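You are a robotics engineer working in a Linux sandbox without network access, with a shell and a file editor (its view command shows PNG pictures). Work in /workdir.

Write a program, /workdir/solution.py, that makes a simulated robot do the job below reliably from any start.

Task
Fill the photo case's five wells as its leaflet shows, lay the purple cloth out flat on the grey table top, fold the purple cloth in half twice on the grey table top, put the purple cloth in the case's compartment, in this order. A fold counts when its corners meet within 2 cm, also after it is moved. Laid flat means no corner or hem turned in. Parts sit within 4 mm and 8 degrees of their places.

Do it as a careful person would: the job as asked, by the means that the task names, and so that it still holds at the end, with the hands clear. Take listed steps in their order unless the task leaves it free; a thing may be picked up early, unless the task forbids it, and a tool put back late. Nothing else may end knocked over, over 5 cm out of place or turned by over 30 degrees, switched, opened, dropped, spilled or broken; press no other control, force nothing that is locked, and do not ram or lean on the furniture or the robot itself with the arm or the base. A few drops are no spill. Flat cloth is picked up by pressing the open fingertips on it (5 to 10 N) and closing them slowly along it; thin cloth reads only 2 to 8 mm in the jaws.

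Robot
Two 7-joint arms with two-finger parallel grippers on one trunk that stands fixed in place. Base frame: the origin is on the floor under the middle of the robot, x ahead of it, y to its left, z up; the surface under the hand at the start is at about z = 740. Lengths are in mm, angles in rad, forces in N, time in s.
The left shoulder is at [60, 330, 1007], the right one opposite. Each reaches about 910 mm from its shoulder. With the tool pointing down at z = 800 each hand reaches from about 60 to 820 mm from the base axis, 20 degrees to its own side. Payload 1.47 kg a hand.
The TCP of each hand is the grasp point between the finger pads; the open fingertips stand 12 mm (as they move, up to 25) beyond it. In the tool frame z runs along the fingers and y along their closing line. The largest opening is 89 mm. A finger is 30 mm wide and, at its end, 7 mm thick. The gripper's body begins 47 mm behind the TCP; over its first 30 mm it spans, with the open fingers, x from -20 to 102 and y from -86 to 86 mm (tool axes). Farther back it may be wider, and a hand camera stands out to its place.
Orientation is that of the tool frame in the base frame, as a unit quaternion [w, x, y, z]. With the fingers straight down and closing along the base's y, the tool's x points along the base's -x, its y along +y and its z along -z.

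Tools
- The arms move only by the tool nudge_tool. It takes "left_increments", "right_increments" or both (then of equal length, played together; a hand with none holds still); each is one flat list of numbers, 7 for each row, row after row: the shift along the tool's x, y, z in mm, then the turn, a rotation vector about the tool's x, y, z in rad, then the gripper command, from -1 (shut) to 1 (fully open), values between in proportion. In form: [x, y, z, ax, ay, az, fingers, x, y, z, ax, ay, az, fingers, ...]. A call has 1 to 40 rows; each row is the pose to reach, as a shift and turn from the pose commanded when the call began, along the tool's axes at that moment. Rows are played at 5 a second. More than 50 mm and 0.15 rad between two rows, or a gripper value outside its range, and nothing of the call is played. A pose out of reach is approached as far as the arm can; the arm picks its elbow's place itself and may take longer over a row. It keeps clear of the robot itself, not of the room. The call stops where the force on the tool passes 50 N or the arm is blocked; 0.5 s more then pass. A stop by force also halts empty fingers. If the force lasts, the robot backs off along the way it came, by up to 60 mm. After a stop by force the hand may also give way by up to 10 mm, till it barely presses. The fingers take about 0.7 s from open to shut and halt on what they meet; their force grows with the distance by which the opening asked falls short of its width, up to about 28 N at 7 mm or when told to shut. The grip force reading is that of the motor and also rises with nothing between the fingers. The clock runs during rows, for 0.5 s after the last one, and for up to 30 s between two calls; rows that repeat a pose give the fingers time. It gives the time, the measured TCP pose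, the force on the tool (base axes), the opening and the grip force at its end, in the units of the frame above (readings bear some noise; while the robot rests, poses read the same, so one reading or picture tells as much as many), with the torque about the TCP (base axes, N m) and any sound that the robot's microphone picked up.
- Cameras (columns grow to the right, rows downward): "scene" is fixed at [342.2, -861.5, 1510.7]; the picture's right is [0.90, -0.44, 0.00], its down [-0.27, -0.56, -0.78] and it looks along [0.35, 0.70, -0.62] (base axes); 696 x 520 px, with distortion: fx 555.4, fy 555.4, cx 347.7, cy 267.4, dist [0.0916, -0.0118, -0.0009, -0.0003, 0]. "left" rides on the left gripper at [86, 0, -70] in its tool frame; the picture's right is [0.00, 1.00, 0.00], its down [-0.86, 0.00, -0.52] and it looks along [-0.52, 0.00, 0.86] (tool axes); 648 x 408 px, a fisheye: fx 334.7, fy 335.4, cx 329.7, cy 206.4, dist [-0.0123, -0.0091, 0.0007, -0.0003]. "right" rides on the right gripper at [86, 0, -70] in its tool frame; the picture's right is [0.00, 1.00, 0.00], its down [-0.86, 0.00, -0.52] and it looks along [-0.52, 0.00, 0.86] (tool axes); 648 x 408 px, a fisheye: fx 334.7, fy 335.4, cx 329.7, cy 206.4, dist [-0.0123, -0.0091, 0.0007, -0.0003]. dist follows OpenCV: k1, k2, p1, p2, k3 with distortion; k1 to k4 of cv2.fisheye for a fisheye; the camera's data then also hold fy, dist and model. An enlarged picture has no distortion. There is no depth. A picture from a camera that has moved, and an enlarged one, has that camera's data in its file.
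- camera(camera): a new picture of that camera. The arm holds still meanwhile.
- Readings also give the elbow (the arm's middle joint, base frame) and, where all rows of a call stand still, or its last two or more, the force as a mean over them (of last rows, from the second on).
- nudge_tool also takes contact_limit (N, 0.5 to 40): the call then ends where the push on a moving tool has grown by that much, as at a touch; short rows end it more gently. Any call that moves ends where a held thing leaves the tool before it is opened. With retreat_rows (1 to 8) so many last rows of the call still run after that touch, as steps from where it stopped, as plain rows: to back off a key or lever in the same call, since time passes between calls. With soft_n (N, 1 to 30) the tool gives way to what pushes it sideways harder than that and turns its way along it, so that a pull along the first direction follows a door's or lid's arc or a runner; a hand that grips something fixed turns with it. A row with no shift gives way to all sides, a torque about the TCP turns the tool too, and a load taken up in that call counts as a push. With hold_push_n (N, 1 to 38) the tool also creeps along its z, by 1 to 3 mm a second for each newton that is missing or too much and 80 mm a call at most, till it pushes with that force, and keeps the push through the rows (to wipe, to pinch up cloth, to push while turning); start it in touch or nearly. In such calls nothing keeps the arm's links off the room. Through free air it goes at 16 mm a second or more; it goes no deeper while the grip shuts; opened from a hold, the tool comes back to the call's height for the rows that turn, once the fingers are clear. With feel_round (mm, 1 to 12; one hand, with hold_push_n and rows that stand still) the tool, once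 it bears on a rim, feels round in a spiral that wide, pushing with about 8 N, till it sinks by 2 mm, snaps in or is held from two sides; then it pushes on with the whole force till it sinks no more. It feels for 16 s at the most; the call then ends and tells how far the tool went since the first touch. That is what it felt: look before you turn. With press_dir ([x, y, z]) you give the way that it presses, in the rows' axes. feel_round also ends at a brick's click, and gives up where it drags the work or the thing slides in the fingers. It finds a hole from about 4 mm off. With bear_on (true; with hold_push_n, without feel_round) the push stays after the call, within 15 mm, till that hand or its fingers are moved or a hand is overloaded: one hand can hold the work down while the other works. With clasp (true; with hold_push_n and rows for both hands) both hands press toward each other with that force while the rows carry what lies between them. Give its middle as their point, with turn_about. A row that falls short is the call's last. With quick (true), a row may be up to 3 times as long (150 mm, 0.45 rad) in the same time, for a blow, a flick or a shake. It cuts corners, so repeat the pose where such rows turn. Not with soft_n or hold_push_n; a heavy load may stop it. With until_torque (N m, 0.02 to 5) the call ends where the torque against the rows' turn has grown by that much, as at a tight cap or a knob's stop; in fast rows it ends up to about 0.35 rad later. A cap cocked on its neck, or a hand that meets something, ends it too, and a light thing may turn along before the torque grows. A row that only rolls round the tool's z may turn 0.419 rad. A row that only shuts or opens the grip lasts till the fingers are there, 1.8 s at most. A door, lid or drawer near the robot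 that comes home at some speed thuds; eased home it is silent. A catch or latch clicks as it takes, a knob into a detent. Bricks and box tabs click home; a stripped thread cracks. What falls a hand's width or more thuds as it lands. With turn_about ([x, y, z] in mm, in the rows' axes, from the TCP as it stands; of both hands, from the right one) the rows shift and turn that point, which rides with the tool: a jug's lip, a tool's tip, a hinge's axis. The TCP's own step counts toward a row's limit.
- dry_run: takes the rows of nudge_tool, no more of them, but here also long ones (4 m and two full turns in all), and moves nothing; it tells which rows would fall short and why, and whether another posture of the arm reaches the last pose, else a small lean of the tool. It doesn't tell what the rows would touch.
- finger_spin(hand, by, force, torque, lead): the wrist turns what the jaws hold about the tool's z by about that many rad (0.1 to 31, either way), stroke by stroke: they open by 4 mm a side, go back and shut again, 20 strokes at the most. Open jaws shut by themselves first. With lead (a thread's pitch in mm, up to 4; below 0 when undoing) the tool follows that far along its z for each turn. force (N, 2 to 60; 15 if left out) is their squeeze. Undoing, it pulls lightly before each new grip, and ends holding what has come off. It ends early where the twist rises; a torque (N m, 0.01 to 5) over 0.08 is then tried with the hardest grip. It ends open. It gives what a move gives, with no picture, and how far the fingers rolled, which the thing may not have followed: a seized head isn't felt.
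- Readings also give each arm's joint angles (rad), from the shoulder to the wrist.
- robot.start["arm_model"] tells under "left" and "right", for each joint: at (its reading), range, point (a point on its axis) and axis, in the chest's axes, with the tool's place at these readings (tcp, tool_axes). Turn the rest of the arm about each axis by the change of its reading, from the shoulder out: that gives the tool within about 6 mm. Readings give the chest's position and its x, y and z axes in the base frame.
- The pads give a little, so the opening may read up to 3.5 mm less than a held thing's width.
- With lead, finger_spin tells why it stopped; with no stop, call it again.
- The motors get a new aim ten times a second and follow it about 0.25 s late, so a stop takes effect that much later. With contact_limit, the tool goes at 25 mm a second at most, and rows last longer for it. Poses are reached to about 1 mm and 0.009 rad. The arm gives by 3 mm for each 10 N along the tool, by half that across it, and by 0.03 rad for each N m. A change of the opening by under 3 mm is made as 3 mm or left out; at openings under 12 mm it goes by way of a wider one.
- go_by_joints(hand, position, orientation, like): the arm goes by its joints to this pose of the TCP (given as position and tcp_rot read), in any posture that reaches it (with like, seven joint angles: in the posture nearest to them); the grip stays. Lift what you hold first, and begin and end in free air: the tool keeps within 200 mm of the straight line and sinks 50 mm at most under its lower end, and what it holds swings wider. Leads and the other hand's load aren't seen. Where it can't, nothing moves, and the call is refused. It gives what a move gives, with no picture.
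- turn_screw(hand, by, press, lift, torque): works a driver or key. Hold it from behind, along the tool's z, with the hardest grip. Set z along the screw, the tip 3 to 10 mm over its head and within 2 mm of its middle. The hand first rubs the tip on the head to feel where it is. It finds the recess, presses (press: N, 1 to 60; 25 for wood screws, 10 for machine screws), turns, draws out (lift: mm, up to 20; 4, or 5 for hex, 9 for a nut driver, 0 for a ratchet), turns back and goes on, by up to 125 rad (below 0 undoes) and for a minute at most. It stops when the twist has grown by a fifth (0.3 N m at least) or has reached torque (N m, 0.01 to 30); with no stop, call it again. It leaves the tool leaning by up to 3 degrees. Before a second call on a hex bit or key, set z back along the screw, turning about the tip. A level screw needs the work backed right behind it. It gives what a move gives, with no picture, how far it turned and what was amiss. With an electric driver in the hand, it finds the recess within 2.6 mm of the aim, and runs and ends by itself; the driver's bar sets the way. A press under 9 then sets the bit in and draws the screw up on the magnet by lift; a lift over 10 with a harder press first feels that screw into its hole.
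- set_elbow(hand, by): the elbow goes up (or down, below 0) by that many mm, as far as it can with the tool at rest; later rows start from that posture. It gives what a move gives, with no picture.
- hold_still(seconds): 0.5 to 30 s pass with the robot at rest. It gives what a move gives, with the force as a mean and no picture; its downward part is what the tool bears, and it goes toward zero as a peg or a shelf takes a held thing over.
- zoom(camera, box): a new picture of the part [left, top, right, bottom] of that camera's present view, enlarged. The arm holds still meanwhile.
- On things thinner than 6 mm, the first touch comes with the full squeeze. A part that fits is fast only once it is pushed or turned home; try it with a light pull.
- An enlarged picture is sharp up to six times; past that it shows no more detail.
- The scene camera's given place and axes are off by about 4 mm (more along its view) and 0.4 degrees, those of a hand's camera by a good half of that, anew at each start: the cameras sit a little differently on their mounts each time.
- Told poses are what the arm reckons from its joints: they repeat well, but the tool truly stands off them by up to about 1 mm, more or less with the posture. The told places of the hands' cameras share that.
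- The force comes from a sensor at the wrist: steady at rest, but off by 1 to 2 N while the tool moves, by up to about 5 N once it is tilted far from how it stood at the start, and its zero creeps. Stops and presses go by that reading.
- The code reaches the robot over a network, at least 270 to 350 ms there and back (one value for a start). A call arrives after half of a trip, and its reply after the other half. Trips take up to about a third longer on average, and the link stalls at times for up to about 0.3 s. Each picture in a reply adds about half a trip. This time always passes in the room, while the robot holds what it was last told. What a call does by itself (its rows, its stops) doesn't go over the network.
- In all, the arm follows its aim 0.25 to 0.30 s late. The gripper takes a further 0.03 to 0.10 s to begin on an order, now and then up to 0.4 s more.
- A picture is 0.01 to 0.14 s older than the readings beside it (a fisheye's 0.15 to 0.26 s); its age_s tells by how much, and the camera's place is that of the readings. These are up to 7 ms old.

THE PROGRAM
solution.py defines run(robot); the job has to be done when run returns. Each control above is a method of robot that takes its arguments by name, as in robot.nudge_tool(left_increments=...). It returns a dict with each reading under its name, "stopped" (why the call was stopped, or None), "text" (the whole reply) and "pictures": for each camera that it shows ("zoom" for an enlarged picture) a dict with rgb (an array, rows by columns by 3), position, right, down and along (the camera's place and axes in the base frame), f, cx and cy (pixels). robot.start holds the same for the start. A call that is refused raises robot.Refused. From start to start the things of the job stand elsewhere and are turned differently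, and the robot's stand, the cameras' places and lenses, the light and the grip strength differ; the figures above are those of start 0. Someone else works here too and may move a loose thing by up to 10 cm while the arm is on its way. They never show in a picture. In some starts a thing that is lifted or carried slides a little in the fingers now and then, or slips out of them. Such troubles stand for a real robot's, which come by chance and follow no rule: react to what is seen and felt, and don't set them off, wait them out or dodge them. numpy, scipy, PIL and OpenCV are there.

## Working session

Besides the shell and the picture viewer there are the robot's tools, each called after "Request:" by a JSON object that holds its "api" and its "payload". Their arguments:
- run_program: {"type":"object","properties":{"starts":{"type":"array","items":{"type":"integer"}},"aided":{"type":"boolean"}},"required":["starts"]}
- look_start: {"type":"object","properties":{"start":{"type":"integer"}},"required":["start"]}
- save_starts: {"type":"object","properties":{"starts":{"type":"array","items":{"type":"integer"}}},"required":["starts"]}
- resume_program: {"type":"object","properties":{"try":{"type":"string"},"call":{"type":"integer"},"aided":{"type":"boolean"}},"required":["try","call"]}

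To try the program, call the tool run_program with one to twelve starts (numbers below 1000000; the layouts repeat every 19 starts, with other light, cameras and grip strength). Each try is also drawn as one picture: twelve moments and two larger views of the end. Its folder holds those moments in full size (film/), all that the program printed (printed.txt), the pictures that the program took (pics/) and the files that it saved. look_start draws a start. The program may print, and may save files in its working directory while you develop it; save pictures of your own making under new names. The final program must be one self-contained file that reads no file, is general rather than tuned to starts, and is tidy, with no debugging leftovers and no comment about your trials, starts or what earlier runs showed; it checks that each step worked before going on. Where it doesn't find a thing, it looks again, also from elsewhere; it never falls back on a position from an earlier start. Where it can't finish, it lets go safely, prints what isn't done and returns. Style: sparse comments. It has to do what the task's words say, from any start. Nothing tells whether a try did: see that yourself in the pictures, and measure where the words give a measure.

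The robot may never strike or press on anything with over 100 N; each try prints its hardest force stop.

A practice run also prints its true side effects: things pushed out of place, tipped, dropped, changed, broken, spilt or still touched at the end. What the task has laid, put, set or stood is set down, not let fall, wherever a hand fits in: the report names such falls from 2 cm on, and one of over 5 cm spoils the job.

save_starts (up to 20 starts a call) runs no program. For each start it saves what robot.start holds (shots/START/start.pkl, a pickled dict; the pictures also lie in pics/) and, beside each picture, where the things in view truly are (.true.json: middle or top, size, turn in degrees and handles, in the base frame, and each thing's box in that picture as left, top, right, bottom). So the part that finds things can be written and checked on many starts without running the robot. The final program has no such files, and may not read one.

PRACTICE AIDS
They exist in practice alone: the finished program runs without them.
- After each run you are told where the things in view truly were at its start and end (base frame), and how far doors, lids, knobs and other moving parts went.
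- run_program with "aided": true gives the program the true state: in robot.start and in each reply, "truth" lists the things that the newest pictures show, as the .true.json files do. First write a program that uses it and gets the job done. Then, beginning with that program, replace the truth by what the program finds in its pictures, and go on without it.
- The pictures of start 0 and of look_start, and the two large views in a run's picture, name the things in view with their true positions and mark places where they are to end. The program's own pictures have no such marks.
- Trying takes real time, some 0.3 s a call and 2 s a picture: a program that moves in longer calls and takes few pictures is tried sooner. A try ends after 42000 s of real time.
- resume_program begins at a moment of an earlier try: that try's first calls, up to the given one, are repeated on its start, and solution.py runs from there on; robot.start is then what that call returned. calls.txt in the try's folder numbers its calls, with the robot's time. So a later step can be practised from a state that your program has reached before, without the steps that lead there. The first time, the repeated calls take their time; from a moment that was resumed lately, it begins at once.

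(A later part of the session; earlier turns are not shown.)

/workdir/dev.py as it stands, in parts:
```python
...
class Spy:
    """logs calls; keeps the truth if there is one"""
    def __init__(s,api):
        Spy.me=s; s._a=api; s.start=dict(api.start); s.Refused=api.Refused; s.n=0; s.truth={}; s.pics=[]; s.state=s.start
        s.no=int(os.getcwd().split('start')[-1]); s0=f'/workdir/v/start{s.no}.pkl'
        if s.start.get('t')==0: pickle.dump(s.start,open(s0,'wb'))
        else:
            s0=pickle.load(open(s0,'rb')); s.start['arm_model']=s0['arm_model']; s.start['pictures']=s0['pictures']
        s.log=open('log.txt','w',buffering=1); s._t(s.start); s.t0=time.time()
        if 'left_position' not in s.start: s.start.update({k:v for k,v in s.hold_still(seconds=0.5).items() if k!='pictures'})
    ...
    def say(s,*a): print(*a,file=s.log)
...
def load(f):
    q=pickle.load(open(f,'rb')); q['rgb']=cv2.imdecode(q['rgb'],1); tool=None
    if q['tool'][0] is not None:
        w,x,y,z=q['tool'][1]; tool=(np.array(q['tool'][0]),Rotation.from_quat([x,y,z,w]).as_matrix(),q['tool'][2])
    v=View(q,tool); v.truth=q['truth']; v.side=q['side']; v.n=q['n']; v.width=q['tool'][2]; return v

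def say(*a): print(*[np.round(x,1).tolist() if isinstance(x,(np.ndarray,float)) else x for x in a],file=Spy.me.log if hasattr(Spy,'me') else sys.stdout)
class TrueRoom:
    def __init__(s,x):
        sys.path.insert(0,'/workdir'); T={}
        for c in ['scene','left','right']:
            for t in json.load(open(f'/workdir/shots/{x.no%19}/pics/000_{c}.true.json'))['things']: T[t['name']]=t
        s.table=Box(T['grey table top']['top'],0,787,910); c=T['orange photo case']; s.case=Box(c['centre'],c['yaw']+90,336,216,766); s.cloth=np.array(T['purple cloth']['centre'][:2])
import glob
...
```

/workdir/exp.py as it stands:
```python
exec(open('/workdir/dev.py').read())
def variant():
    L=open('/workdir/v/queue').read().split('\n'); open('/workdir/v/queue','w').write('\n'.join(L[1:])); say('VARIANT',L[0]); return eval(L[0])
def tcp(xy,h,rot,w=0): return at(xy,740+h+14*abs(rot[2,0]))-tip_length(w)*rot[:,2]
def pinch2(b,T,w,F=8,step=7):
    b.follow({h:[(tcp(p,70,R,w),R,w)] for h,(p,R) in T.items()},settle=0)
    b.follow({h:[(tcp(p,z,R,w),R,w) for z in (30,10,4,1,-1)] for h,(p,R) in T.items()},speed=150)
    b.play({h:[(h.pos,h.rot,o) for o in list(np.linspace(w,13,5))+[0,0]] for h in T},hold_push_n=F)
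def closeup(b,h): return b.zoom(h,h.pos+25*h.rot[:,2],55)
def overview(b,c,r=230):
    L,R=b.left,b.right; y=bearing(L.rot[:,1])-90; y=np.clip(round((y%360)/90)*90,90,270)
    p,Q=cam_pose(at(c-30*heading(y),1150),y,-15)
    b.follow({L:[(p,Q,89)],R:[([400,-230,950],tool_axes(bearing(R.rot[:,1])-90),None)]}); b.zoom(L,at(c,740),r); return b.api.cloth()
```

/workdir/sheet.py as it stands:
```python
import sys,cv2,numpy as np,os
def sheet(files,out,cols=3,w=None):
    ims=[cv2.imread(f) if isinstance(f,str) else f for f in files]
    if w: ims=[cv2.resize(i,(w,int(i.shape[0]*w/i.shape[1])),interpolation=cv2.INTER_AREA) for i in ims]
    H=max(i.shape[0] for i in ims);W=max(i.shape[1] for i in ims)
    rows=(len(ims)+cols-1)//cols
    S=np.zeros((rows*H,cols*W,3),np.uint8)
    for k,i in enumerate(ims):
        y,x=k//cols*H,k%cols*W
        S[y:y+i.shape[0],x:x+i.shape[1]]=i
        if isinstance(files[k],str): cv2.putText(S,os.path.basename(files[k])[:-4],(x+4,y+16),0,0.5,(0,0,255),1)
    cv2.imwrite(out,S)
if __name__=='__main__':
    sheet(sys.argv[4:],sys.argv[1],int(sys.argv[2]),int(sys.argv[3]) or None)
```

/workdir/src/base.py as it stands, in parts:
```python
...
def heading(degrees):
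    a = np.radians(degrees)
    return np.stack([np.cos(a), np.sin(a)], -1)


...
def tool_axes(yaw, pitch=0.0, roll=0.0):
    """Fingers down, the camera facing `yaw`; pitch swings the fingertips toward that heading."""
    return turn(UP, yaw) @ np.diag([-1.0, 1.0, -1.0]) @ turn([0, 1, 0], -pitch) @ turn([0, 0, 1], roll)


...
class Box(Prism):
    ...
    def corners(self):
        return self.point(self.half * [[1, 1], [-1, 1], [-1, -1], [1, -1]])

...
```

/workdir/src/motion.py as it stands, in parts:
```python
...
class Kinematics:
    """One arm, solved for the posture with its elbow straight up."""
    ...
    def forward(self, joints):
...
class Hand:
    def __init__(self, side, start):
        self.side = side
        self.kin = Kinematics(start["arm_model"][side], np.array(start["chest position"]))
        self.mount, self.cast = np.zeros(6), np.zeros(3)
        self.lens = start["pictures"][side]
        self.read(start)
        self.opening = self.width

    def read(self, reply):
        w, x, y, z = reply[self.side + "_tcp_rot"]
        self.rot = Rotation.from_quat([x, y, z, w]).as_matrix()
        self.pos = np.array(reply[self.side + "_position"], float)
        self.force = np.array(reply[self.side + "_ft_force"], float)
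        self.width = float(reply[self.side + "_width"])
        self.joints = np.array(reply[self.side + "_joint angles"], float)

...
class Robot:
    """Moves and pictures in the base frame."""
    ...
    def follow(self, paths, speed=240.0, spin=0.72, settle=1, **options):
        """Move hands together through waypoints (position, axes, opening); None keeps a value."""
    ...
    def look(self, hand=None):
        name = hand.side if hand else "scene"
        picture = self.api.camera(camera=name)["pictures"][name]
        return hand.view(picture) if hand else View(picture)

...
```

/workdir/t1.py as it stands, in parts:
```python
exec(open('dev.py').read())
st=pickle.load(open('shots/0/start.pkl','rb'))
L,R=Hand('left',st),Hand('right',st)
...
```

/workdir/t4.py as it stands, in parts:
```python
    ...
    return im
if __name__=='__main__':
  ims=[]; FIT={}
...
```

```bash
cd /workdir && cat src/clothsee.py src/cloth.py v/fold1_exp.py; cat lg.py last.py pk.py surveys.py
```

```text
# ---------------------------------------------------------------- seeing the cloth

CLOTH_SIDE = 340.0


def purple(rgb):
    log = np.log(cv2.GaussianBlur(rgb, (0, 0), 0.8).astype(np.float32) + 8)
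    return (log[..., 2] - log[..., 1] > 0.2) & (log[..., 0] - log[..., 1] > 0.06)


def fit_line(points):
    middle = points.mean(0)
    return middle, np.linalg.svd(points - middle, full_matrices=False)[2][0]


def crossing(first, second):
    steps = np.linalg.lstsq(np.array([first[1], -second[1]]).T, second[0] - first[0], rcond=None)[0]
    return first[0] + steps[0] * first[1]


class Tip:
    """A point of the cloth's outline that juts out; `flaw` is near 0 for a crisp right angle."""

    def __init__(self, outline, index):
        self.index = index
        around = np.take(outline, np.arange(index - 35, index + 36), axis=0, mode="wrap")
        before, after = fit_line(around[:24]), fit_line(around[-24:])
        sides = [line[1] * np.sign(line[1] @ (line[0] - outline[index])) for line in (before, after)]
        self.out = -unit(unit(around[15] - around[35]) + unit(around[55] - around[35]))
        self.xy = around[27 + np.argmax(around[27:44] @ self.out)]
        self.ideal = crossing(before, after)
        self.blunt = min(norm(self.ideal - self.xy), 40.0)
        self.flaw = max(self.blunt - 3, 0) / 10 + min(max(abs(angle_between(*sides) - 90) - 6, 0) / 15, 3)


class Silhouette:
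    def __init__(self, top):
        self.top = top
        mask = cv2.morphologyEx(purple(top.rgb).astype(np.uint8), cv2.MORPH_CLOSE, disc(3))
        self.mask = ndimage.binary_fill_holes(largest_blob(mask))
        self.area = float(self.mask.sum())
        if self.area < 4000:
            return
        self.points = top.xy[self.mask]
        self.centre = self.points.mean(0)
        ring = max(cv2.findContours(self.mask.astype(np.uint8), cv2.RETR_EXTERNAL, cv2.CHAIN_APPROX_NONE)[0], key=len)
        ring = ndimage.gaussian_filter1d(ring[:, 0] + top.low, 1.0, axis=0, mode="wrap")
        length = np.r_[0, np.cumsum(np.linalg.norm(np.diff(ring, axis=0), axis=1))]
        marks = np.arange(0, length[-1], 2.0)
        self.outline = np.c_[np.interp(marks, length, ring[:, 0]), np.interp(marks, length, ring[:, 1])][::-1]

    def tips(self):
        back, ahead = (np.roll(self.outline, k, 0) - self.outline for k in (20, -20))
        inner = np.arctan2(ahead[:, 0] * back[:, 1] - ahead[:, 1] * back[:, 0], (ahead * back).sum(1)) % (2 * np.pi)
        sharpest = inner == ndimage.minimum_filter1d(inner, 41, mode="wrap")
        return [Tip(self.outline, i) for i in np.flatnonzero(sharpest & (inner < np.radians(145)))]

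    def bulge(self, first, second):
        """How far the outline strays from the straight line between two tips, counter-clockwise."""
        arc = np.roll(self.outline, -first.index, 0)[:(second.index - first.index) % len(self.outline)]
        return float(np.abs((arc - first.xy) @ left_of(unit(second.xy - first.xy))).max())


# ---------------------------------------------------------------- handling the cloth

PINCH_OPENING = 38.0
PINCH_FORCE = 7.5
PINCH_INSET = 23.0
RUN_UP = 90.0


class Pinch:
    """A way for a hand to pinch the cloth at `xy`, raising a ridge along `out`."""

    def __init__(self, hand, xy, out, yaw, pitch):
        self.hand, self.xy, self.out, self.yaw, self.pitch = hand, xy, out, yaw, pitch
        self.rot = tool_axes(yaw, pitch)

    def tcp(self, height):
        heel = self.rot[:, 0] * np.sign(self.rot[2, 0]) * (self.pitch != 0)
        return at(self.xy + 6 * heel[:2], TABLE_Z + height + 14 * heel[2]) - tip_length(PINCH_OPENING) * self.rot[:, 2]


class ClothWork:
    def __init__(self, robot, room):
        self.robot, self.room = robot, room
        self.where = room.cloth

    # ---- looking

    def rest(self, hand):
        if hand is self.robot.right:
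            return np.array([400.0, -200.0, 1000.0])
        return np.array([400.0, 350.0, 1050.0])

    def survey(self):
        robot, left, right = self.robot, self.robot.left, self.robot.right
        poses = []
        for yaw in range(0, 360, 30):
            for shift in (0, 100, 200):
                eye = at(self.where - 30 * heading(yaw) + shift * unit(left.kin.shoulder[:2] - self.where), 1240)
                rot = tool_axes(yaw, -15)
                swing = np.cross(unit(at(30 * heading(yaw), -500)), unit(at(self.where, TABLE_Z) - eye))
                rot = Rotation.from_rotvec(swing).as_matrix() @ rot
                position = eye - rot @ CAMERA_IN_TOOL
                if left.kin.ease(position, rot) > 0:
                    poses.append((shift / 50 + abs(left.kin.solve(position, rot)[6] - left.joints[6]), position, rot))
        _, position, rot = min(poses, key=lambda pose: pose[0])
        yaw = bearing(right.rot[:, 1]) - 90
        yaw = min((y for y in range(-300, 0, 30)), key=lambda y: abs(wrap(y - yaw)))
        robot.follow({left: [(position, rot, MAX_OPENING)], right: [(self.rest(right), tool_axes(yaw), None)]})
        view = robot.zoom(left, at(self.where, TABLE_Z), 290)
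        shape = Silhouette(TopView(view, self.where - 350, self.where + 350, TABLE_Z + 2))
        self.where = shape.centre
        say("  survey", shape.centre, shape.area / CLOTH_SIDE ** 2 * 100, [(t.xy.round().tolist(), round(t.flaw, 1)) for t in shape.tips()])
        Spy.me.cloth()
        return shape

    # ---- planning

    def pinches(self, hand, xy, out):
        """The ways to pinch there, each with its cost."""
        found = []
        if self.room.table.gap(xy) > -12 or self.room.case.gap(xy) < 32:
            return found
        for flip in (0, 180):
            for cost, skew, pitch in sorted((abs(s) / 30 + abs(p) / 20, s, p)
                                            for s in (0, -20, 20, -45, 45) for p in (0, -12, 12, -25, 25)):
                pinch = Pinch(hand, xy, out, bearing(out) + flip + skew, pitch)
                if hand.kin.ease(pinch.tcp(0), pinch.rot) > 0:
                    found.append((cost, pinch))
                    break
        return found

    def site(self, drag, span, depth):
        """Where a cloth of that span and depth can be laid by dragging it along the heading `drag`."""
        room = self.room
        grid = np.stack(np.meshgrid(np.arange(300, 750, 5.0), np.arange(-50, 450, 5.0)), -1).reshape(-1, 1, 2)
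        sheet = Box([0, 0], drag, depth, span)
        swept = Box(-RUN_UP / 2 * heading(drag), drag, depth + RUN_UP, span)
        corners = grid + sheet.corners()
        from_left = np.linalg.norm(corners - self.robot.left.kin.shoulder[:2], axis=2)
        from_right = np.sort(np.linalg.norm(corners - self.robot.right.kin.shoulder[:2], axis=2), axis=1)
        on_table = -room.table.gap(corners).max(1)
        off_case = room.case.gap(grid + swept.outline()).min(1)
        cost = ((np.maximum(25 - on_table, 0) / 20) ** 2 + (np.maximum(35 - off_case, 0) / 20) ** 2
                + (np.maximum(room.table.gap(grid + swept.corners()).max(1), 0) / 70) ** 2
                + (np.maximum(245 - from_left.min(1), 0) / 30) ** 2
                + (np.maximum(from_left.max(1) - 680, 0) / 60) ** 2
                + (np.maximum(from_right[:, :3] - 650, 0) ** 2).sum(1) / 120 ** 2)
        best = np.argmin(cost)
        return cost[best], grid[best, 0]

    def lay_path(self, pinches, drag, centre, span, depth):
        """Poses of both hands, hanging and laid, or None if one is out of reach."""
        ahead = heading(drag)
        line = unit(pinches[0].xy - pinches[1].xy)
        across = left_of(ahead) * np.sign(left_of(ahead) @ [0.3, 1])
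        path = {}
        for pinch, side in zip(pinches, (1, -1)):
            splay = wrap(bearing(ahead + side * across) - bearing(side * across))
            yaw = (pinch.yaw + wrap(bearing(across) - bearing(line))
                   + splay - wrap(bearing(pinch.out) - bearing(side * line)))
            end = centre + ahead * (depth / 2 - 16) + side * across * span / 2
            tips = [at(end - ahead * (depth - 16 + RUN_UP) * s, TABLE_Z + 3 + (depth + 10) * s) for s in (1, 0.5, 0)]
            poses = [pinch.hand.leaning(tip, yaw) for tip in tips]
            if any(pose is None for pose in poses):
                return None
            rolls = [pinch.hand.kin.solve(*pose)[6] for pose in [(pinch.tcp(0), pinch.rot)] + poses]
            expected = -np.radians(yaw - pinch.yaw) * pinch.hand.kin.roll_sense
            if abs(rolls[1] - rolls[0] - expected) > 2.5 or np.abs(np.diff(rolls[1:])).max() > 2.5:
                return None
            path[pinch.hand] = poses
        return path

    def plan_spread(self, shape):
        robot, tips, pairs = self.robot, shape.tips(), []
        for first in tips:
            for second in tips:
                length = norm(first.xy - second.xy)
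                if length < 170:
                    continue
                miss = (length - CLOTH_SIDE - 8) / 10 if length > CLOTH_SIDE + 8 else max(CLOTH_SIDE - 10 - length, 0) / 30
                pairs.append((min(miss, 6) + 0.6 * (first.flaw + second.flaw) + min(shape.bulge(first, second) / 15, 4),
                              first, second))
        sites = {drag: self.site(drag, CLOTH_SIDE, CLOTH_SIDE) for drag in (0, -15, 15, 180, 165, 195)}
        best = (np.inf, None)
        for cost, first, second in sorted(pairs, key=lambda pair: pair[0])[:8]:
            if cost >= best[0]:
                break
            outward = -left_of(second.xy - first.xy)
            ends = sorted((first, second), key=lambda tip: -tip.xy @ [0.6, 1])
            facing = np.sign(left_of(outward) @ (ends[0].xy - ends[1].xy))
            ways = [self.pinches(hand, tip.xy - PINCH_INSET * tip.out, tip.out)
                    for hand, tip in zip((robot.left, robot.right), ends)]
            for left_cost, left in ways[0]:
                for right_cost, right in ways[1]:
                    for drag, (site_cost, centre) in sites.items():
                        total = cost + left_cost + right_cost + site_cost + 1.0 * (facing * heading(drag)[0] < 0)
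                        total += 0.1 * sum(abs(p.hand.kin.solve(p.tcp(0), p.rot)[6] - p.hand.joints[6]) for p in (left, right))
                        cameras = [p.xy - 86 * heading(p.yaw) for p in (left, right)]
                        if min(norm(a - b) for a in (left.xy, cameras[0]) for b in (right.xy, cameras[1])) < 140:
                            continue
                        if total < best[0] and self.lay_path((left, right), drag, centre, CLOTH_SIDE - 32, CLOTH_SIDE):
                            best = (total, ((left, right), drag, centre))
        if best[1]:
            say("  plan", best[0], [(p.xy.round().tolist(), round(p.yaw), p.pitch) for p in best[1][0]], best[1][1], best[1][2])
        return best[1]

    # ---- moving

    def pinch(self, pinches):
        robot, hands = self.robot, [p.hand for p in pinches]
        if not robot.follow({p.hand: [(p.tcp(90), p.rot, PINCH_OPENING)] for p in pinches}, settle=0):
            return False
        zero = {hand: hand.force[2] for hand in hands}
        robot.follow({p.hand: [(p.tcp(h), p.rot, None) for h in (30, 10, 4, 1, -1)] for p in pinches}, speed=150)
        tracks = {}
        for hand in hands:
            level = hand.pos + UP * np.clip(0.3 * (hand.force[2] - zero[hand] - PINCH_FORCE), -3, 12)
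            tracks[hand] = [(level, hand.rot, PINCH_OPENING * s) for s in (1, 0.83, 0.66, 0.5, 0.33, 0, 0)]
        robot.play(tracks)
        return all(hand.width > 0.6 for hand in hands)

    def release(self, hands):
        self.robot.grip(hands, PINCH_OPENING, rows=2, settle=0)
        self.robot.follow({hand: [(hand.pos + UP * h, None, None) for h in (10, 100)] for hand in hands}, settle=0)

    def spread(self, pinches, drag, centre):
        robot, hands = self.robot, [p.hand for p in pinches]
        if not self.pinch(pinches):
            return self.release(hands)
        span = norm(pinches[0].xy - pinches[1].xy) - 15
        path = self.lay_path(pinches, drag, centre, span, CLOTH_SIDE)
        if path is None:
            return self.release(hands)
        inward = at((self.where - (pinches[0].xy + pinches[1].xy) / 2) * 0.5, 150)
        robot.follow({h: [(h.pos + inward, None, None), (*path[h][0], None)] for h in hands}, settle=0)
        apart = unit(at(hands[0].pos - hands[1].pos, 0)) * (450 - span) / 2
        robot.follow({h: [(h.pos + apart * side, None, None)] for h, side in zip(hands, (1, -1))},
                     speed=25, settle=0, contact_limit=3.5)
        ends = [h.pos + tip_length(0) * h.rot[:, 2] for h in hands]
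        span = norm(ends[0] - ends[1]) - 8
        say("  span", span)
        Spy.me.cloth()
        path = self.lay_path(pinches, drag, centre, span, CLOTH_SIDE) or path
        robot.follow({h: [(*pose, None) for pose in path[h][1:]] for h in hands}, speed=170, settle=0)
        self.release(hands)
        self.where = centre

    def draw_out(self, shape):
        """Hang the cloth from the left hand and lay it out long, where both hands reach it."""
        robot, hand = self.robot, self.robot.left
        ways = [(cost + 0.3 * tip.flaw - norm(tip.xy - shape.centre) / 50, pinch) for tip in shape.tips()
                for cost, pinch in self.pinches(hand, tip.xy - PINCH_INSET * tip.out, tip.out)]
        pinch = min(ways, key=lambda way: way[0])[1]
        if not self.pinch([pinch]):
            return self.release([hand])
        centre = self.site(0, CLOTH_SIDE, CLOTH_SIDE)[1]
        ahead = heading(50)
        yaw = np.clip(pinch.yaw % 360, 60, 270)
        tips = [at(shape.centre, TABLE_Z + 250), at(centre - 200 * ahead, TABLE_Z + 440), at(centre + 200 * ahead, TABLE_Z + 5)]
        robot.follow({hand: [(*hand.leaning(tip, yaw), None) for tip in tips]}, settle=0)
        self.release([hand])
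        self.where = centre

    def is_flat(self, shape):
        tips = shape.tips()
        return shape.area > 0.95 * CLOTH_SIDE ** 2 and len(tips) == 4 and max(tip.blunt for tip in tips) < 8

    def flatten(self):
        for _ in range(4):
            shape = self.survey()
            if self.is_flat(shape):
                return shape
            plan = self.plan_spread(shape)
            if plan:
                self.spread(*plan)
            else:
                self.draw_out(shape)
        self.survey()
        raise GiveUp("the cloth does not lie flat")
exec(open('/workdir/exp.py').read())
def run(robot):
    x=Spy(robot); b=Robot(x); L,R=b.left,b.right; V=variant()
    C=x.cloth()[:,:2]; src={L:C[2],R:C[3]}; dst={L:C[1]+[0,10],R:C[0]-[0,10]}
    d=unit(C[1]+C[0]-C[2]-C[3]); e={L:unit(C[3]-C[2]),R:unit(C[2]-C[3])}
    T={h:(src[h]+V['a']*d+V['b']*e[h],tool_axes(V['yaw'][i],V.get('p0',0))) for i,h in enumerate((L,R))}
    pinch2(b,T,V['w'])
    paths={}
    for i,h in enumerate((L,R)):
        p0=T[h][0]; p1=dst[h]-V['a1']*d+V['b']*e[h]; paths[h]=[]
        for s in np.linspace(0,1,9)[1:]:
            Q=tool_axes(V['yaw'][i]+V['dy'][i]*s,V.get('p0',0)*(1-s)+V.get('p1',0)*s)
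            paths[h].append((tcp(p0+(p1-p0)*(1-np.cos(np.pi*s))/2+e[h]*V.get('inw',0)*s,4+115*np.sin(np.pi*s),Q),Q,None))
    b.follow({h:p[:5] for h,p in paths.items()},speed=150,settle=0); b.look(L); x.cloth()
    b.follow({h:p[5:] for h,p in paths.items()},speed=150,settle=0); closeup(b,L); x.cloth()
    b.grip([L,R],V.get('ro',45),rows=2,settle=0)
    b.follow({h:[(h.pos+at(d*V['wipe'],2),None,None),(h.pos+at(d*V['wipe'],70),None,None)] for h in (L,R)},settle=0,speed=100)
    overview(b,np.array([420,150]))
"""lg.py RUNGLOB [pattern]: compact log"""
import sys,glob,re
for d in sorted(glob.glob('runs/'+sys.argv[1])):
    print('\n==',d[5:],end=' ')
    for l in open(d+'/log.txt'):
        l=l.strip()
        if l.startswith('['):
            F=[max(map(abs,eval(f))) for f in re.findall(r'F(\[.*?\])',l)]
            o=''
            if '!!' in l and 'as was asked' not in l: o=l[l.index('!!')+4:][:130]
            if F and max(F)>12: o+=f' F{max(F)}'
            if 'go_by' in l: o+=' gobyj'
            if o: print('<'+l.split()[0]+o+'>',end=' ')
        elif len(sys.argv)<3 or re.search(sys.argv[2],l): print(('\n ' if re.match('inspect|survey|PHASE',l) else '')+re.sub(r'\.0\b','',l).replace(', ',','),end='; ')
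"""last.py N cols width: logs + pictures of the last N runs"""
import sys,glob,pickle,cv2,re
from sheet import sheet
ims=[]
for d in sorted(glob.glob('runs/*'))[-int(sys.argv[1]):]:
    print('\n'+d,end=' ')
    for l in open(d+'/log.txt'):
        if l.startswith('['):
            w=re.findall(r' w([0-9.]+)',l); F=[eval(f) for f in re.findall(r'F(\[.*?\])',l)]
            if w: print(l.split()[0]+'/'.join(w)+('F'+'/'.join(str(round(max(f,key=abs))) for f in F) if max(max(map(abs,f)) for f in F)>1.5 else ''),l[l.index('!!'):].strip() if '!!' in l and 'as was asked' not in l else '',end=' ')
        elif 'own_corners' in l: print('\n   ',l[l.index("'top_z"):].strip().replace('.0','').replace("'",''))
        else: print(l.strip())
    for f in sorted(glob.glob(d+'/pk/*.pkl')):
        q=pickle.load(open(f,'rb')); im=cv2.imdecode(q['rgb'],1)[:,:,::-1].copy(); cv2.putText(im,f"{d[5:8]}:{q['n']} {q['side']}",(5,28),0,1,(0,0,255),2); ims.append(im)
sheet(ims,'v/a.png',int(sys.argv[2]),int(sys.argv[3]))
"""pk.py run cols width [n...]  -> v/a.png"""
import sys,glob,pickle,cv2
from sheet import sheet
d=sorted(glob.glob(f'runs/{sys.argv[1]}*'))[-1]
ns=[]
for a in sys.argv[4:]:
    ns+=list(range(int(a.split('-')[0]),int(a.split('-')[1])+1)) if '-' in a else [int(a)]
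ims=[]
for f in sorted(glob.glob(d+'/pk/*.pkl')):
    if ns and int(f.split('/')[-1][:-4]) not in ns: continue
    q=pickle.load(open(f,'rb'))
    im=cv2.imdecode(q['rgb'],1)[:,:,::-1].copy(); cv2.putText(im,f"{q['n']} {q['side']}",(5,28),0,1,(0,0,255),2); ims.append(im)
sheet(ims,'v/a.png',int(sys.argv[2]),int(sys.argv[3]) or None); print(d,len(ims))
exec(open('dev.py').read())
import glob
rows=[]; S=int(sys.argv[2]) if len(sys.argv)>2 else 190
for d in sorted(glob.glob(f'runs/{sys.argv[1]}*'),key=lambda d:int(d.split('start')[-1])):
    ims=[]
    for f in sorted(glob.glob(d+'/pk/*')):
        v=load(f)
        if v.model or v.side!='left': continue
        im=v.rgb[:,:,::-1].copy()
        if 'purple cloth' in v.truth:
            for c in v.truth['purple cloth']['own_corners']: cv2.circle(im,tuple(v.project(c).astype(int)),8,(0,255,0),3)
        im=cv2.resize(im,(S,S),interpolation=cv2.INTER_AREA); cv2.putText(im,f"{d.split('start')[-1]}:{v.n}",(2,12),0,.45,(0,0,255),1); ims.append(im)
    rows.append(ims)
n=max(map(len,rows))
cols=[np.vstack(r+[np.zeros((S,S,3),np.uint8)]*(n-len(r))) for r in rows]
cv2.imwrite('v/a.png',np.hstack(cols))
```

```bash
cd /workdir && python surveys.py 007 190 && ls runs | tr '\n' ' '
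```

```text
002_start0 003_start0 004_start0 005_start13 005_start14 005_start2 005_start4 006_start4 007_start0 007_start1 007_start11 007_start13 007_start18 007_start2 007_start4 007_start6 007_start8 007_start9 008_start8 009_start8 010_start8 011_start8 012_start8 013_start8 014_start8 015_start19 015_start20 015_start21 015_start22 015_start23 015_start24 015_start25 015_start26 015_start27 015_start28 016_start29 016_start30 016_start31 016_start32 016_start33 016_start34 016_start35 016_start36 016_start37 017_start38 017_start41 017_start46 017_start47 
```

View /workdir/v/a.png

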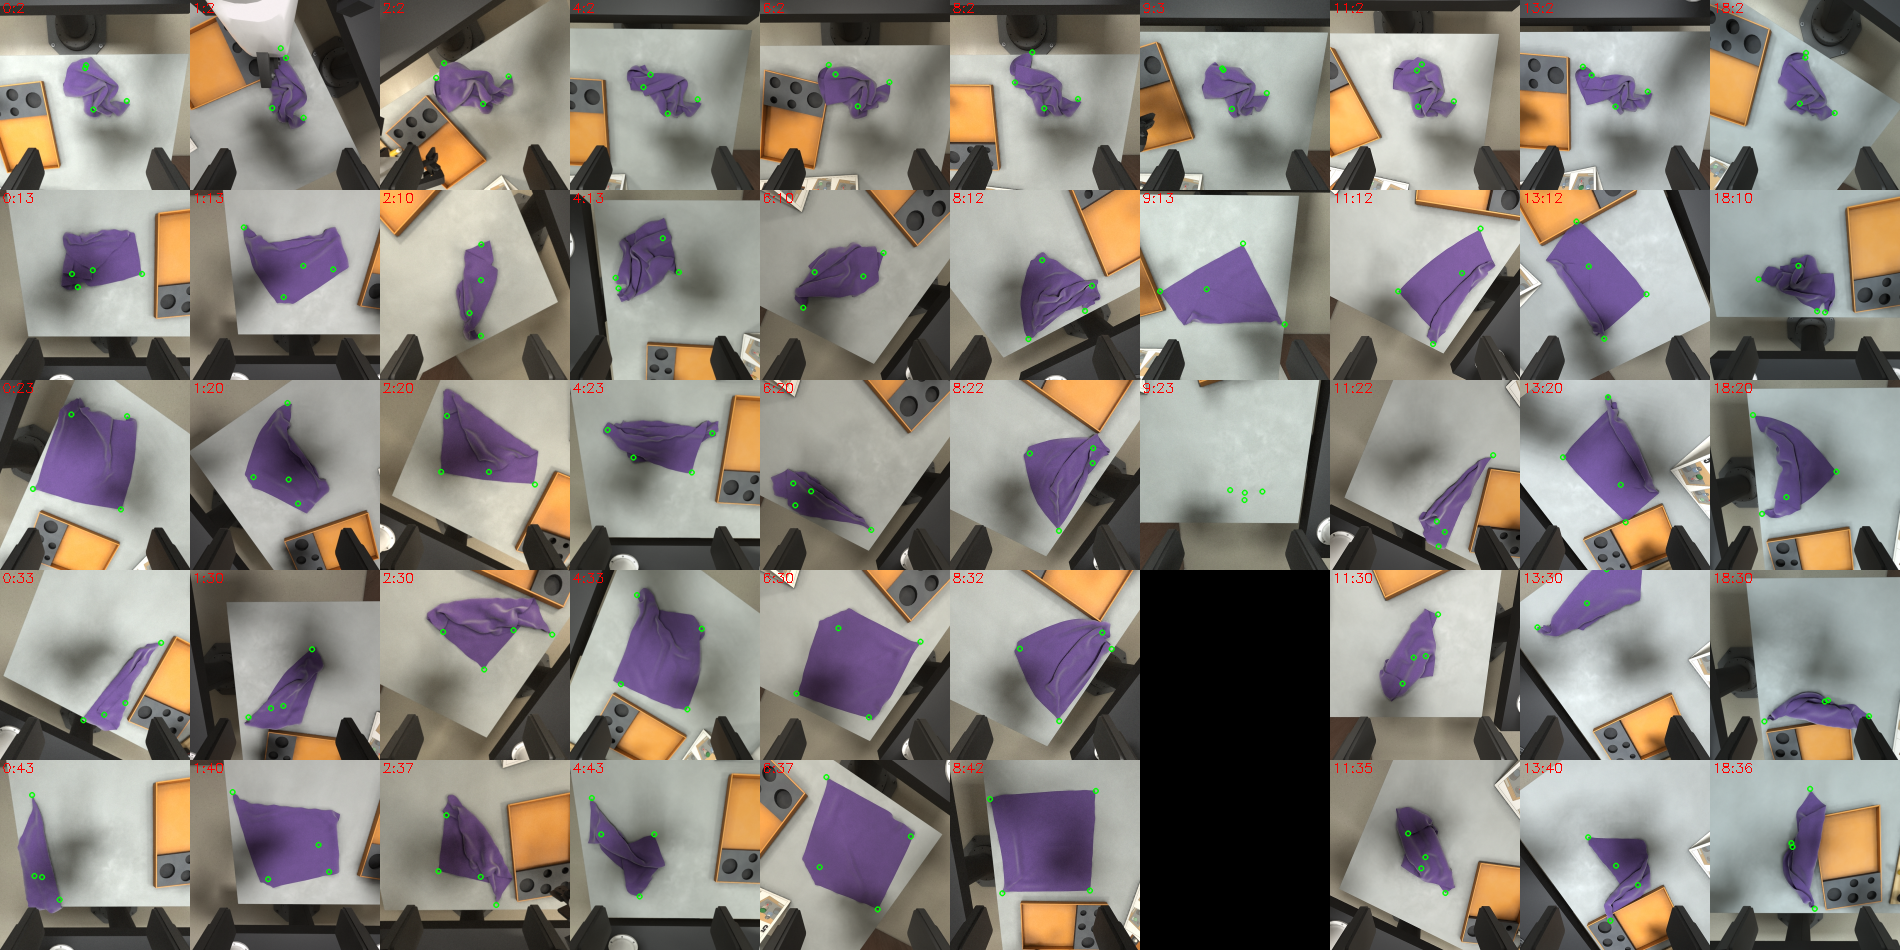

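```bash
cd /workdir && cat > lay.py <<'E'
exec(open('dev.py').read())
def truth(n):
    T={}
    for c in ['scene','left','right']:
        for t in json.load(open(f'/workdir/shots/{n%19}/pics/000_{c}.true.json'))['things']: T[t['name']]=t
    return T
if __name__=='__main__':
    ims=[]
    for n in range(19):
        T=truth(n); im=np.full((300,340,3),255,np.uint8)
        P=lambda p:np.int32(np.stack([(560-np.array(p)[...,1])/3.8,(1100-np.array(p)[...,0])/3.8],-1))
        if n==0: print({k:{a:b for a,b in v.items() if a in('size','yaw','centre','top')} for k,v in T.items()})
        tb=Box(T['grey table top']['top'],0,797,920); c=T['orange photo case']; cs=Box(c['centre'],c['yaw']+90,336,216)
        cv2.polylines(im,[P(tb.corners())],True,(0,0,0)); cv2.polylines(im,[P(cs.corners())],True,(0,128,255),2)
        for k,t in T.items():
            if 'compartment' in k: cv2.circle(im,tuple(P(t.get('centre') or t['top'])),10,(0,128,255),-1)
            elif k in [q.name for q in KINDS]: cv2.circle(im,tuple(P(t['centre'])),4,(255,0,0),-1)
            elif 'leaflet' in k: cv2.polylines(im,[P(Box(t['centre'],t['yaw'],*t['size'][:2]).corners())],True,(0,160,0))
            elif 'cloth' in k:
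                for p in t['own_corners']: cv2.circle(im,tuple(P(p)),3,(200,0,160),-1)
        for s in (330,-330):
            cv2.circle(im,tuple(P([60,s])),5,(0,0,255),-1); cv2.circle(im,tuple(P([60,s])),int(706/3.8),(150,150,255),1); cv2.circle(im,tuple(P([60,s])),int(230/3.8),(150,150,255),1)
        cv2.putText(im,str(n),(3,15),0,.5,(0,0,255),1); ims.append(im)
    ims.append(ims[0]*0)
    cv2.imwrite('v/a.png',np.vstack([np.hstack(ims[i:i+5]) for i in range(0,20,5)]))
    s=pickle.load(open('shots/0/start.pkl','rb')); m=s['arm_model']['left']; k=Kinematics(m,np.array(s['chest position']))
    tcp,tool,p,a=k.forward(np.zeros(7)); print(np.round(p),np.round(a,2),tcp.round(),tool.round(2),m['range'])
E
python lay.py
```

```text
{'orange photo case': {'centre': [561.0, -133.0, 753.0], 'size': [216.0, 336.0, 26.0], 'yaw': -84.0}, 'puck light': {'centre': [625.0, -392.0, 765.0], 'size': [52.0, 52.0, 33.0], 'yaw': -102.0}, 'macro lens': {'centre': [380.0, -341.0, 768.0], 'size': [38.0, 38.0, 38.0], 'yaw': -102.0}, 'ball head': {'centre': [435.0, -373.0, 777.0], 'size': [29.0, 29.0, 56.0], 'yaw': 132.0}, 'putty pot': {'centre': [562.0, -387.0, 767.0], 'size': [34.0, 34.0, 36.0], 'yaw': -48.0}, 'lens spray': {'centre': [497.0, -365.0, 780.0], 'size': [22.0, 22.0, 62.0], 'yaw': -102.0}, 'purple cloth': {'centre': [423.0, 136.0, 759.0]}, 'grey table top': {'top': [699.0, -10.0, 740.0], 'size': [910.0, 787.0], 'yaw': 90.0}, "case's compartment": {'top': [617.0, -127.0, 745.0], 'size': [208.0, 216.0], 'yaw': -84.0}, 'narrow plywood board': {'centre': [510.0, -368.0, 744.0], 'size': [80.0, 320.0, 9.0], 'yaw': -102.0}, 'cross coupler': {'centre': [645.0, -535.0, 753.0], 'size': [77.0, 77.0, 26.0], 'yaw': -45.0}, 'nylon spacer': {'centre': [740.0, -560.0, 758.0], 'size': [12.0,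 12.0, 20.0], 'yaw': -90.0}}
[[  60.  330. 1007.]
 [  60.  330. 1007.]
 [  60.  330. 1300.]
 [ 112.  330. 1300.]
 [  35.  330. 1643.]
 [  35.  330. 1643.]
 [ -41.  330. 1740.]] [[ 0.  0. -1.]
 [-0.  1.  0.]
 [ 0. -0. -1.]
 [ 0.  1.  0.]
 [ 0.  0. -1.]
 [ 0.  1.  0.]
 [ 0.  0. -1.]] [ -41.  330. 1889.] [[-1. -0. -0.]
 [ 0. -1. -0.]
 [-0. -0.  1.]] [[-3.05433, 3.05433], [-2.02458, 2.05949], [-3.05433, 3.05433], [-0.05236, 3.15905], [-3.05433, 3.05433], [-1.65806, 3.10669], [-3.05433, 3.05433]]
```

View /workdir/v/a.png

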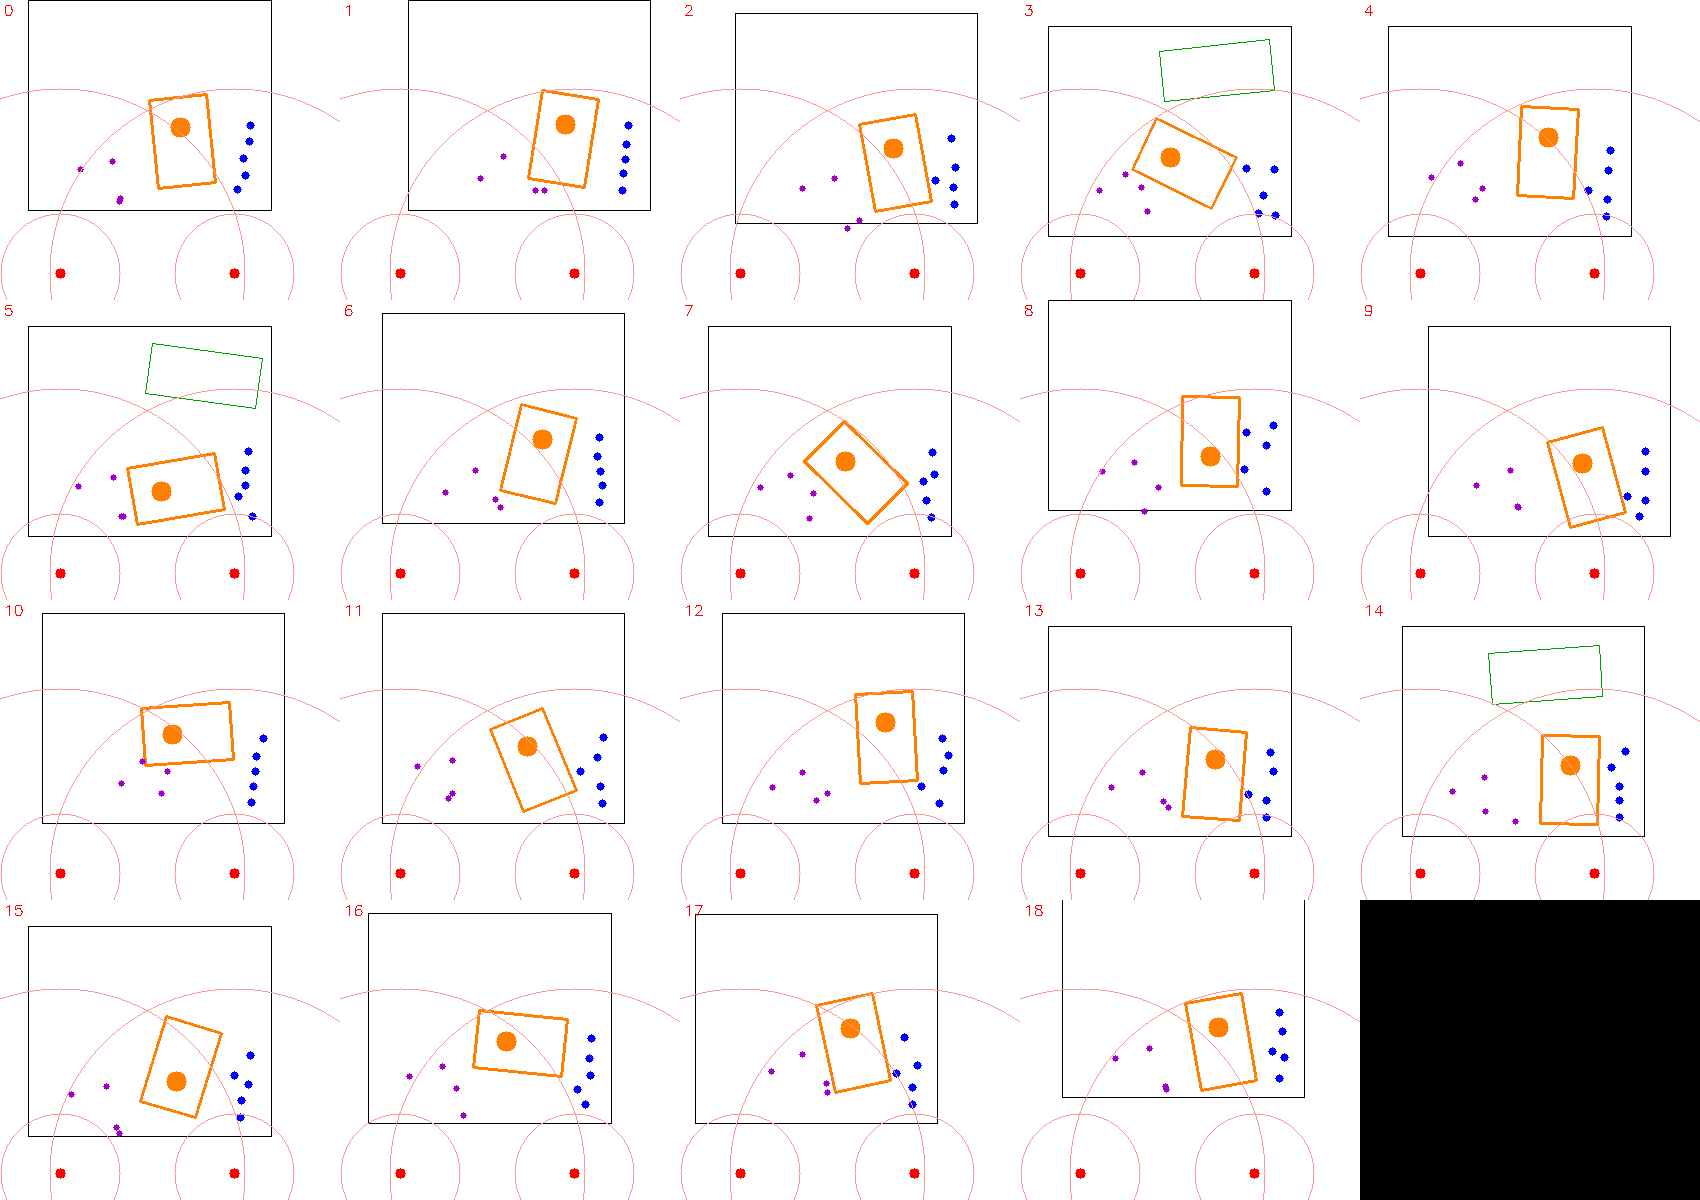

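View /workdir/start0/pics/000_scene.png

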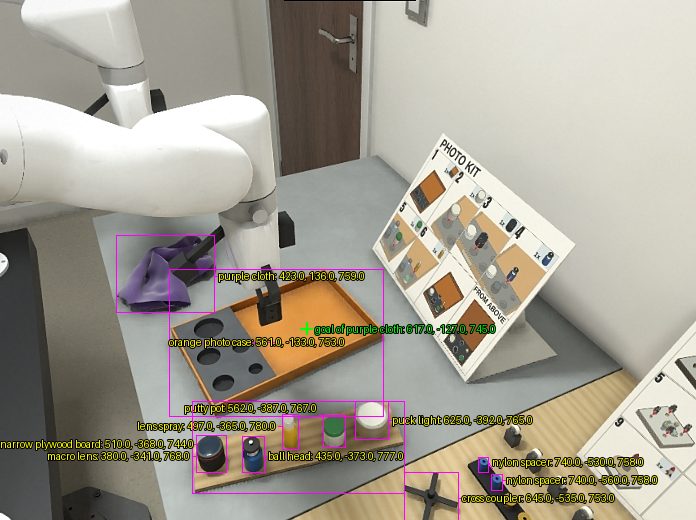

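```bash
cd /workdir && cp solution.py v/parts_dev.py && cat > solution.py <<'E'
exec(open('/workdir/exp.py').read())
def rows(h,poses):
    return sum([np.r_[h.rot.T@(p-h.pos),Rotation.from_matrix(h.rot.T@R).as_rotvec(),0.1].round(4).tolist() for p,R in poses],[])
def run(api):
    x=Spy(api); b=Robot(x); L,R=b.left,b.right; out=[]
    b.follow({L:[([450,330,950],tool_axes(250),50)],R:[([450,-200,950],tool_axes(110),50)]})
    for c in ([450,150],[350,250],[550,100]):
      for s in (30,60,90,120,150):
        for pitch in (0,15):
            e=heading(s); P={}
            for h,sg,yaw in ((L,1,s+180),(R,-1,s if s>75 else s+180)):
                Q=tool_axes(yaw,pitch*(1 if h is L or s>75 else -1)); P[h]=[(tcp(c+sg*e*d/2,60,Q),Q) for d in range(300,20,-10)]
            t=time.time(); r=api.dry_run(left_increments=rows(L,P[L]),right_increments=rows(R,P[R]))
            out.append((c,s,pitch,P[L],P[R],r)); say(c,s,pitch,time.time()-t,r['text'][:400])
    pickle.dump(out,open('/workdir/v/dry.pkl','wb'))
    e=heading(90)
    for d in (200,160,130,110,90):
        b.follow({h:[(tcp(np.array([450,150])+sg*e*d/2,160,tool_axes(yaw)),tool_axes(yaw),None)] for h,sg,yaw in ((L,1,270),(R,-1,90))},speed=100)
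        if d in(130,90): b.look()
E
```

```text
(no output)
```

Request:
{"api": "run_program", "payload": {"starts": [0], "aided": true}}

```text
start 0: the program ran to its end; ended at 32 s after 39 calls; force stops 0; side effects: none; picture: runs/018_start0/film.png
truly, at the start (base frame, mm): orange photo case middle [561.0, -133.0, 753.0], turned -84.0 degrees; puck light middle [625.0, -392.0, 765.0], turned -102.0 degrees; macro lens middle [380.0, -341.0, 768.0], turned -102.0 degrees; ball head middle [435.0, -373.0, 777.0], turned 132.0 degrees; putty pot middle [562.0, -387.0, 767.0], turned -48.0 degrees; lens spray middle [497.0, -365.0, 780.0], turned -102.0 degrees; purple cloth middle [423.0, 136.0, 759.0], its own corners [[456.0, 253.0, 741.0], [487.0, 131.0, 741.0], [344.0, 104.0, 741.0], [334.0, 107.0, 741.0]], 25% lying open; grey table top top [699.0, -10.0, 740.0], turned 90.0 degrees; case's compartment top [617.0, -127.0, 745.0], turned -84.0 degrees; narrow plywood board middle [510.0, -368.0, 744.0], turned -102.0 degrees; cross coupler middle [645.0, -535.0, 753.0], turned -45.0 degrees; nylon spacer middle [740.0, -530.0, 758.0], turned -90.0 degrees; nylon spacer middle [740.0, -560.0, 758.0], turned -90.0 degrees
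truly, at the end (base frame, mm): orange photo case middle [561.0, -133.0, 753.0], turned -84.0 degrees; puck light middle [625.0, -392.0, 765.0], turned -102.0 degrees; macro lens middle [380.0, -341.0, 768.0], turned -102.0 degrees; ball head middle [435.0, -373.0, 777.0], turned 132.0 degrees; putty pot middle [562.0, -387.0, 767.0], turned -48.0 degrees; lens spray middle [497.0, -365.0, 780.0], turned -102.0 degrees; purple cloth middle [423.0, 136.0, 759.0], its own corners [[456.0, 253.0, 741.0], [487.0, 131.0, 741.0], [344.0, 104.0, 741.0], [334.0, 107.0, 741.0]], 25% lying open; grey table top top [699.0, -10.0, 740.0], turned 90.0 degrees; case's compartment top [617.0, -127.0, 745.0], turned -84.0 degrees
```

```bash
cd /workdir && cut -c1-330 runs/018*/log.txt | head -50; python pk.py 018 2 600
```

```text
[1] {left: 20, right: 20} real=10.2/10 t=5.4 L[443.2,273.1,969.7] F[-0.1,-0.3,-0.2] w64.8 q[0.2,-0.3,-0.1,2.3,-0.0,1.1,-0.2] R[467.2,-225.8,962.0] F[0.5,-0.1,0.0] w62.7 q[1.0,-0.2,-0.7,2.2,-0.1,1.1,0.0]
[2] {left: 12, right: 12} real=6.6/17 t=8.7 L[450.3,330.4,950.1] F[-0.2,0.0,-0.1] w49.5 q[-0.0,-0.2,0.0,2.3,0.0,1.0,1.2] R[449.8,-199.3,950.1] F[0.4,-0.2,0.3] w51.6 q[0.8,-0.2,-0.5,2.3,-0.1,1.0,1.6]
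[450, 150] 30 0 3.0 every row is in reach
[450, 150] 30 15 0.9 every row is in reach
[450, 150] 60 0 3.1 left hand would fall short: row 23 (row 23: the arm would meet the other arm; short by 5.0 mm and 0.0 rad; another posture of the arm reaches the last pose)
[450, 150] 60 15 0.9 every row is in reach
[450, 150] 90 0 2.2 every row is in reach
[450, 150] 90 15 0.8 every row is in reach
[450, 150] 120 0 2.6 every row is in reach
[450, 150] 120 15 1.1 every row is in reach
[450, 150] 150 0 2.6 left hand would fall short: row 22 (row 22: the arm would meet the other arm; short by 4.0 mm and 0.0 rad; another posture of the arm reaches the last pose)
[450, 150] 150 15 1.0 every row is in reach
[350, 250] 30 0 2.8 every row is in reach
[350, 250] 30 15 1.0 every row is in reach
[350, 250] 60 0 2.3 every row is in reach
[350, 250] 60 15 0.9 every row is in reach
[350, 250] 90 0 2.6 every row is in reach
[350, 250] 90 15 0.8 every row is in reach
[350, 250] 120 0 2.7 every row is in reach
[350, 250] 120 15 1.2 every row is in reach
[350, 250] 150 0 3.4 left hand would fall short: row 1, 2, 3, 4, 5, 6, 7, 8, 23 (row 1: the arm would meet the robot's body; short by 25.0 mm and 0.14 rad; another posture of the arm reaches the last pose)
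[350, 250] 150 15 1.6 left hand would fall short: row 1, 2, 3, 4, 5, 6, 7, 8, 9, 10, 11, 12, 13, 14, 15, 16, 17, 18, 19, 20, 21, 22, 23 (row 1: joint 2, 4, 7 at its end (1 is at the shoulder); short by 43.0 mm and 0.227 rad; another posture of the arm reaches the last pose)
[550, 100] 30 0 3.2 every row is in reach
[550, 100] 30 15 1.0 every row is in reach
[550, 100] 60 0 3.0 left hand would fall short: row 23 (row 23: the arm would meet the other arm; short by 5.0 mm and 0.0 rad; another posture of the arm reaches the last pose)
[550, 100] 60 15 1.1 every row is in reach
[550, 100] 90 0 2.7 every row is in reach
[550, 100] 90 15 0.8 every row is in reach
[550, 100] 120 0 2.9 left hand would fall short: row 23 (row 23: the arm would meet the other arm; short by 3.0 mm and 0.0 rad; another posture of the arm reaches the last pose)
[550, 100] 120 15 0.9 every row is in reach
[550, 100] 150 0 2.7 every row is in reach
[550, 100] 150 15 2.2 right hand would fall short: row 1, 2, 3, 4, 5, 6, 7, 8, 9, 10, 11 (row 1: the arm is stretched; short by 31.0 mm and 0.07 rad; another posture of the arm reaches the last pose)
[3] {left: 14, right: 14} real=5.7/80 t=25.2 L[449.3,249.2,924.7] F[-0.2,-0.2,0.0] w49.5 q[0.0,-0.2,0.2,2.4,0.0,1.0,1.7] R[449.0,49.7,924.3] F[0.2,0.0,0.3] w51.6 q[1.1,0.3,-0.3,1.8,0.1,1.1,2.3]
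[4] {left: 3, right: 3} real=2.3/83 t=26.8 L[450.7,230.5,924.9] F[0.0,-0.1,0.2] w49.5 q[0.0,-0.2,0.2,2.4,0.0,1.0,1.8] R[449.8,70.1,925.5] F[0.3,-0.1,0.1] w51.6 q[1.1,0.3,-0.3,1.7,0.1,1.1,2.3]
[5] {left: 2, right: 2} real=2.7/85 t=28.2 L[449.8,215.2,924.8] F[-0.2,-0.3,0.0] w49.5 q[0.1,-0.2,0.2,2.3,0.0,1.0,1.8] R[450.1,84.9,924.8] F[0.1,-0.1,0.2] w51.6 q[1.1,0.4,-0.3,1.7,0.1,1.1,2.3]
[6] camera {camera: scene} real=1.7/87
[7] {left: 2, right: 2} real=3.6/91 t=30.3 L[450.0,204.4,925.2] F[-0.6,0.6,0.4] w49.5 q[0.1,-0.2,0.2,2.3,0.1,1.0,1.8] R[450.1,95.2,924.9] F[0.5,-0.9,0.0] w51.6 q[1.1,0.4,-0.3,1.6,0.1,1.1,2.3]
[8] {left: 2, right: 2} real=2.5/93 t=31.6 L[451.4,202.6,924.2] F[0.9,14.5,-0.5] w49.5 q[0.1,-0.1,0.2,2.3,0.1,1.0,1.8] R[454.1,97.2,924.2] F[-0.6,-14.8,0.9] w51.6 q[1.1,0.4,-0.3,1.7,0.1,1.1,2.3]
[9] camera {camera: scene} real=1.8/95
runs/018_start0 2
```

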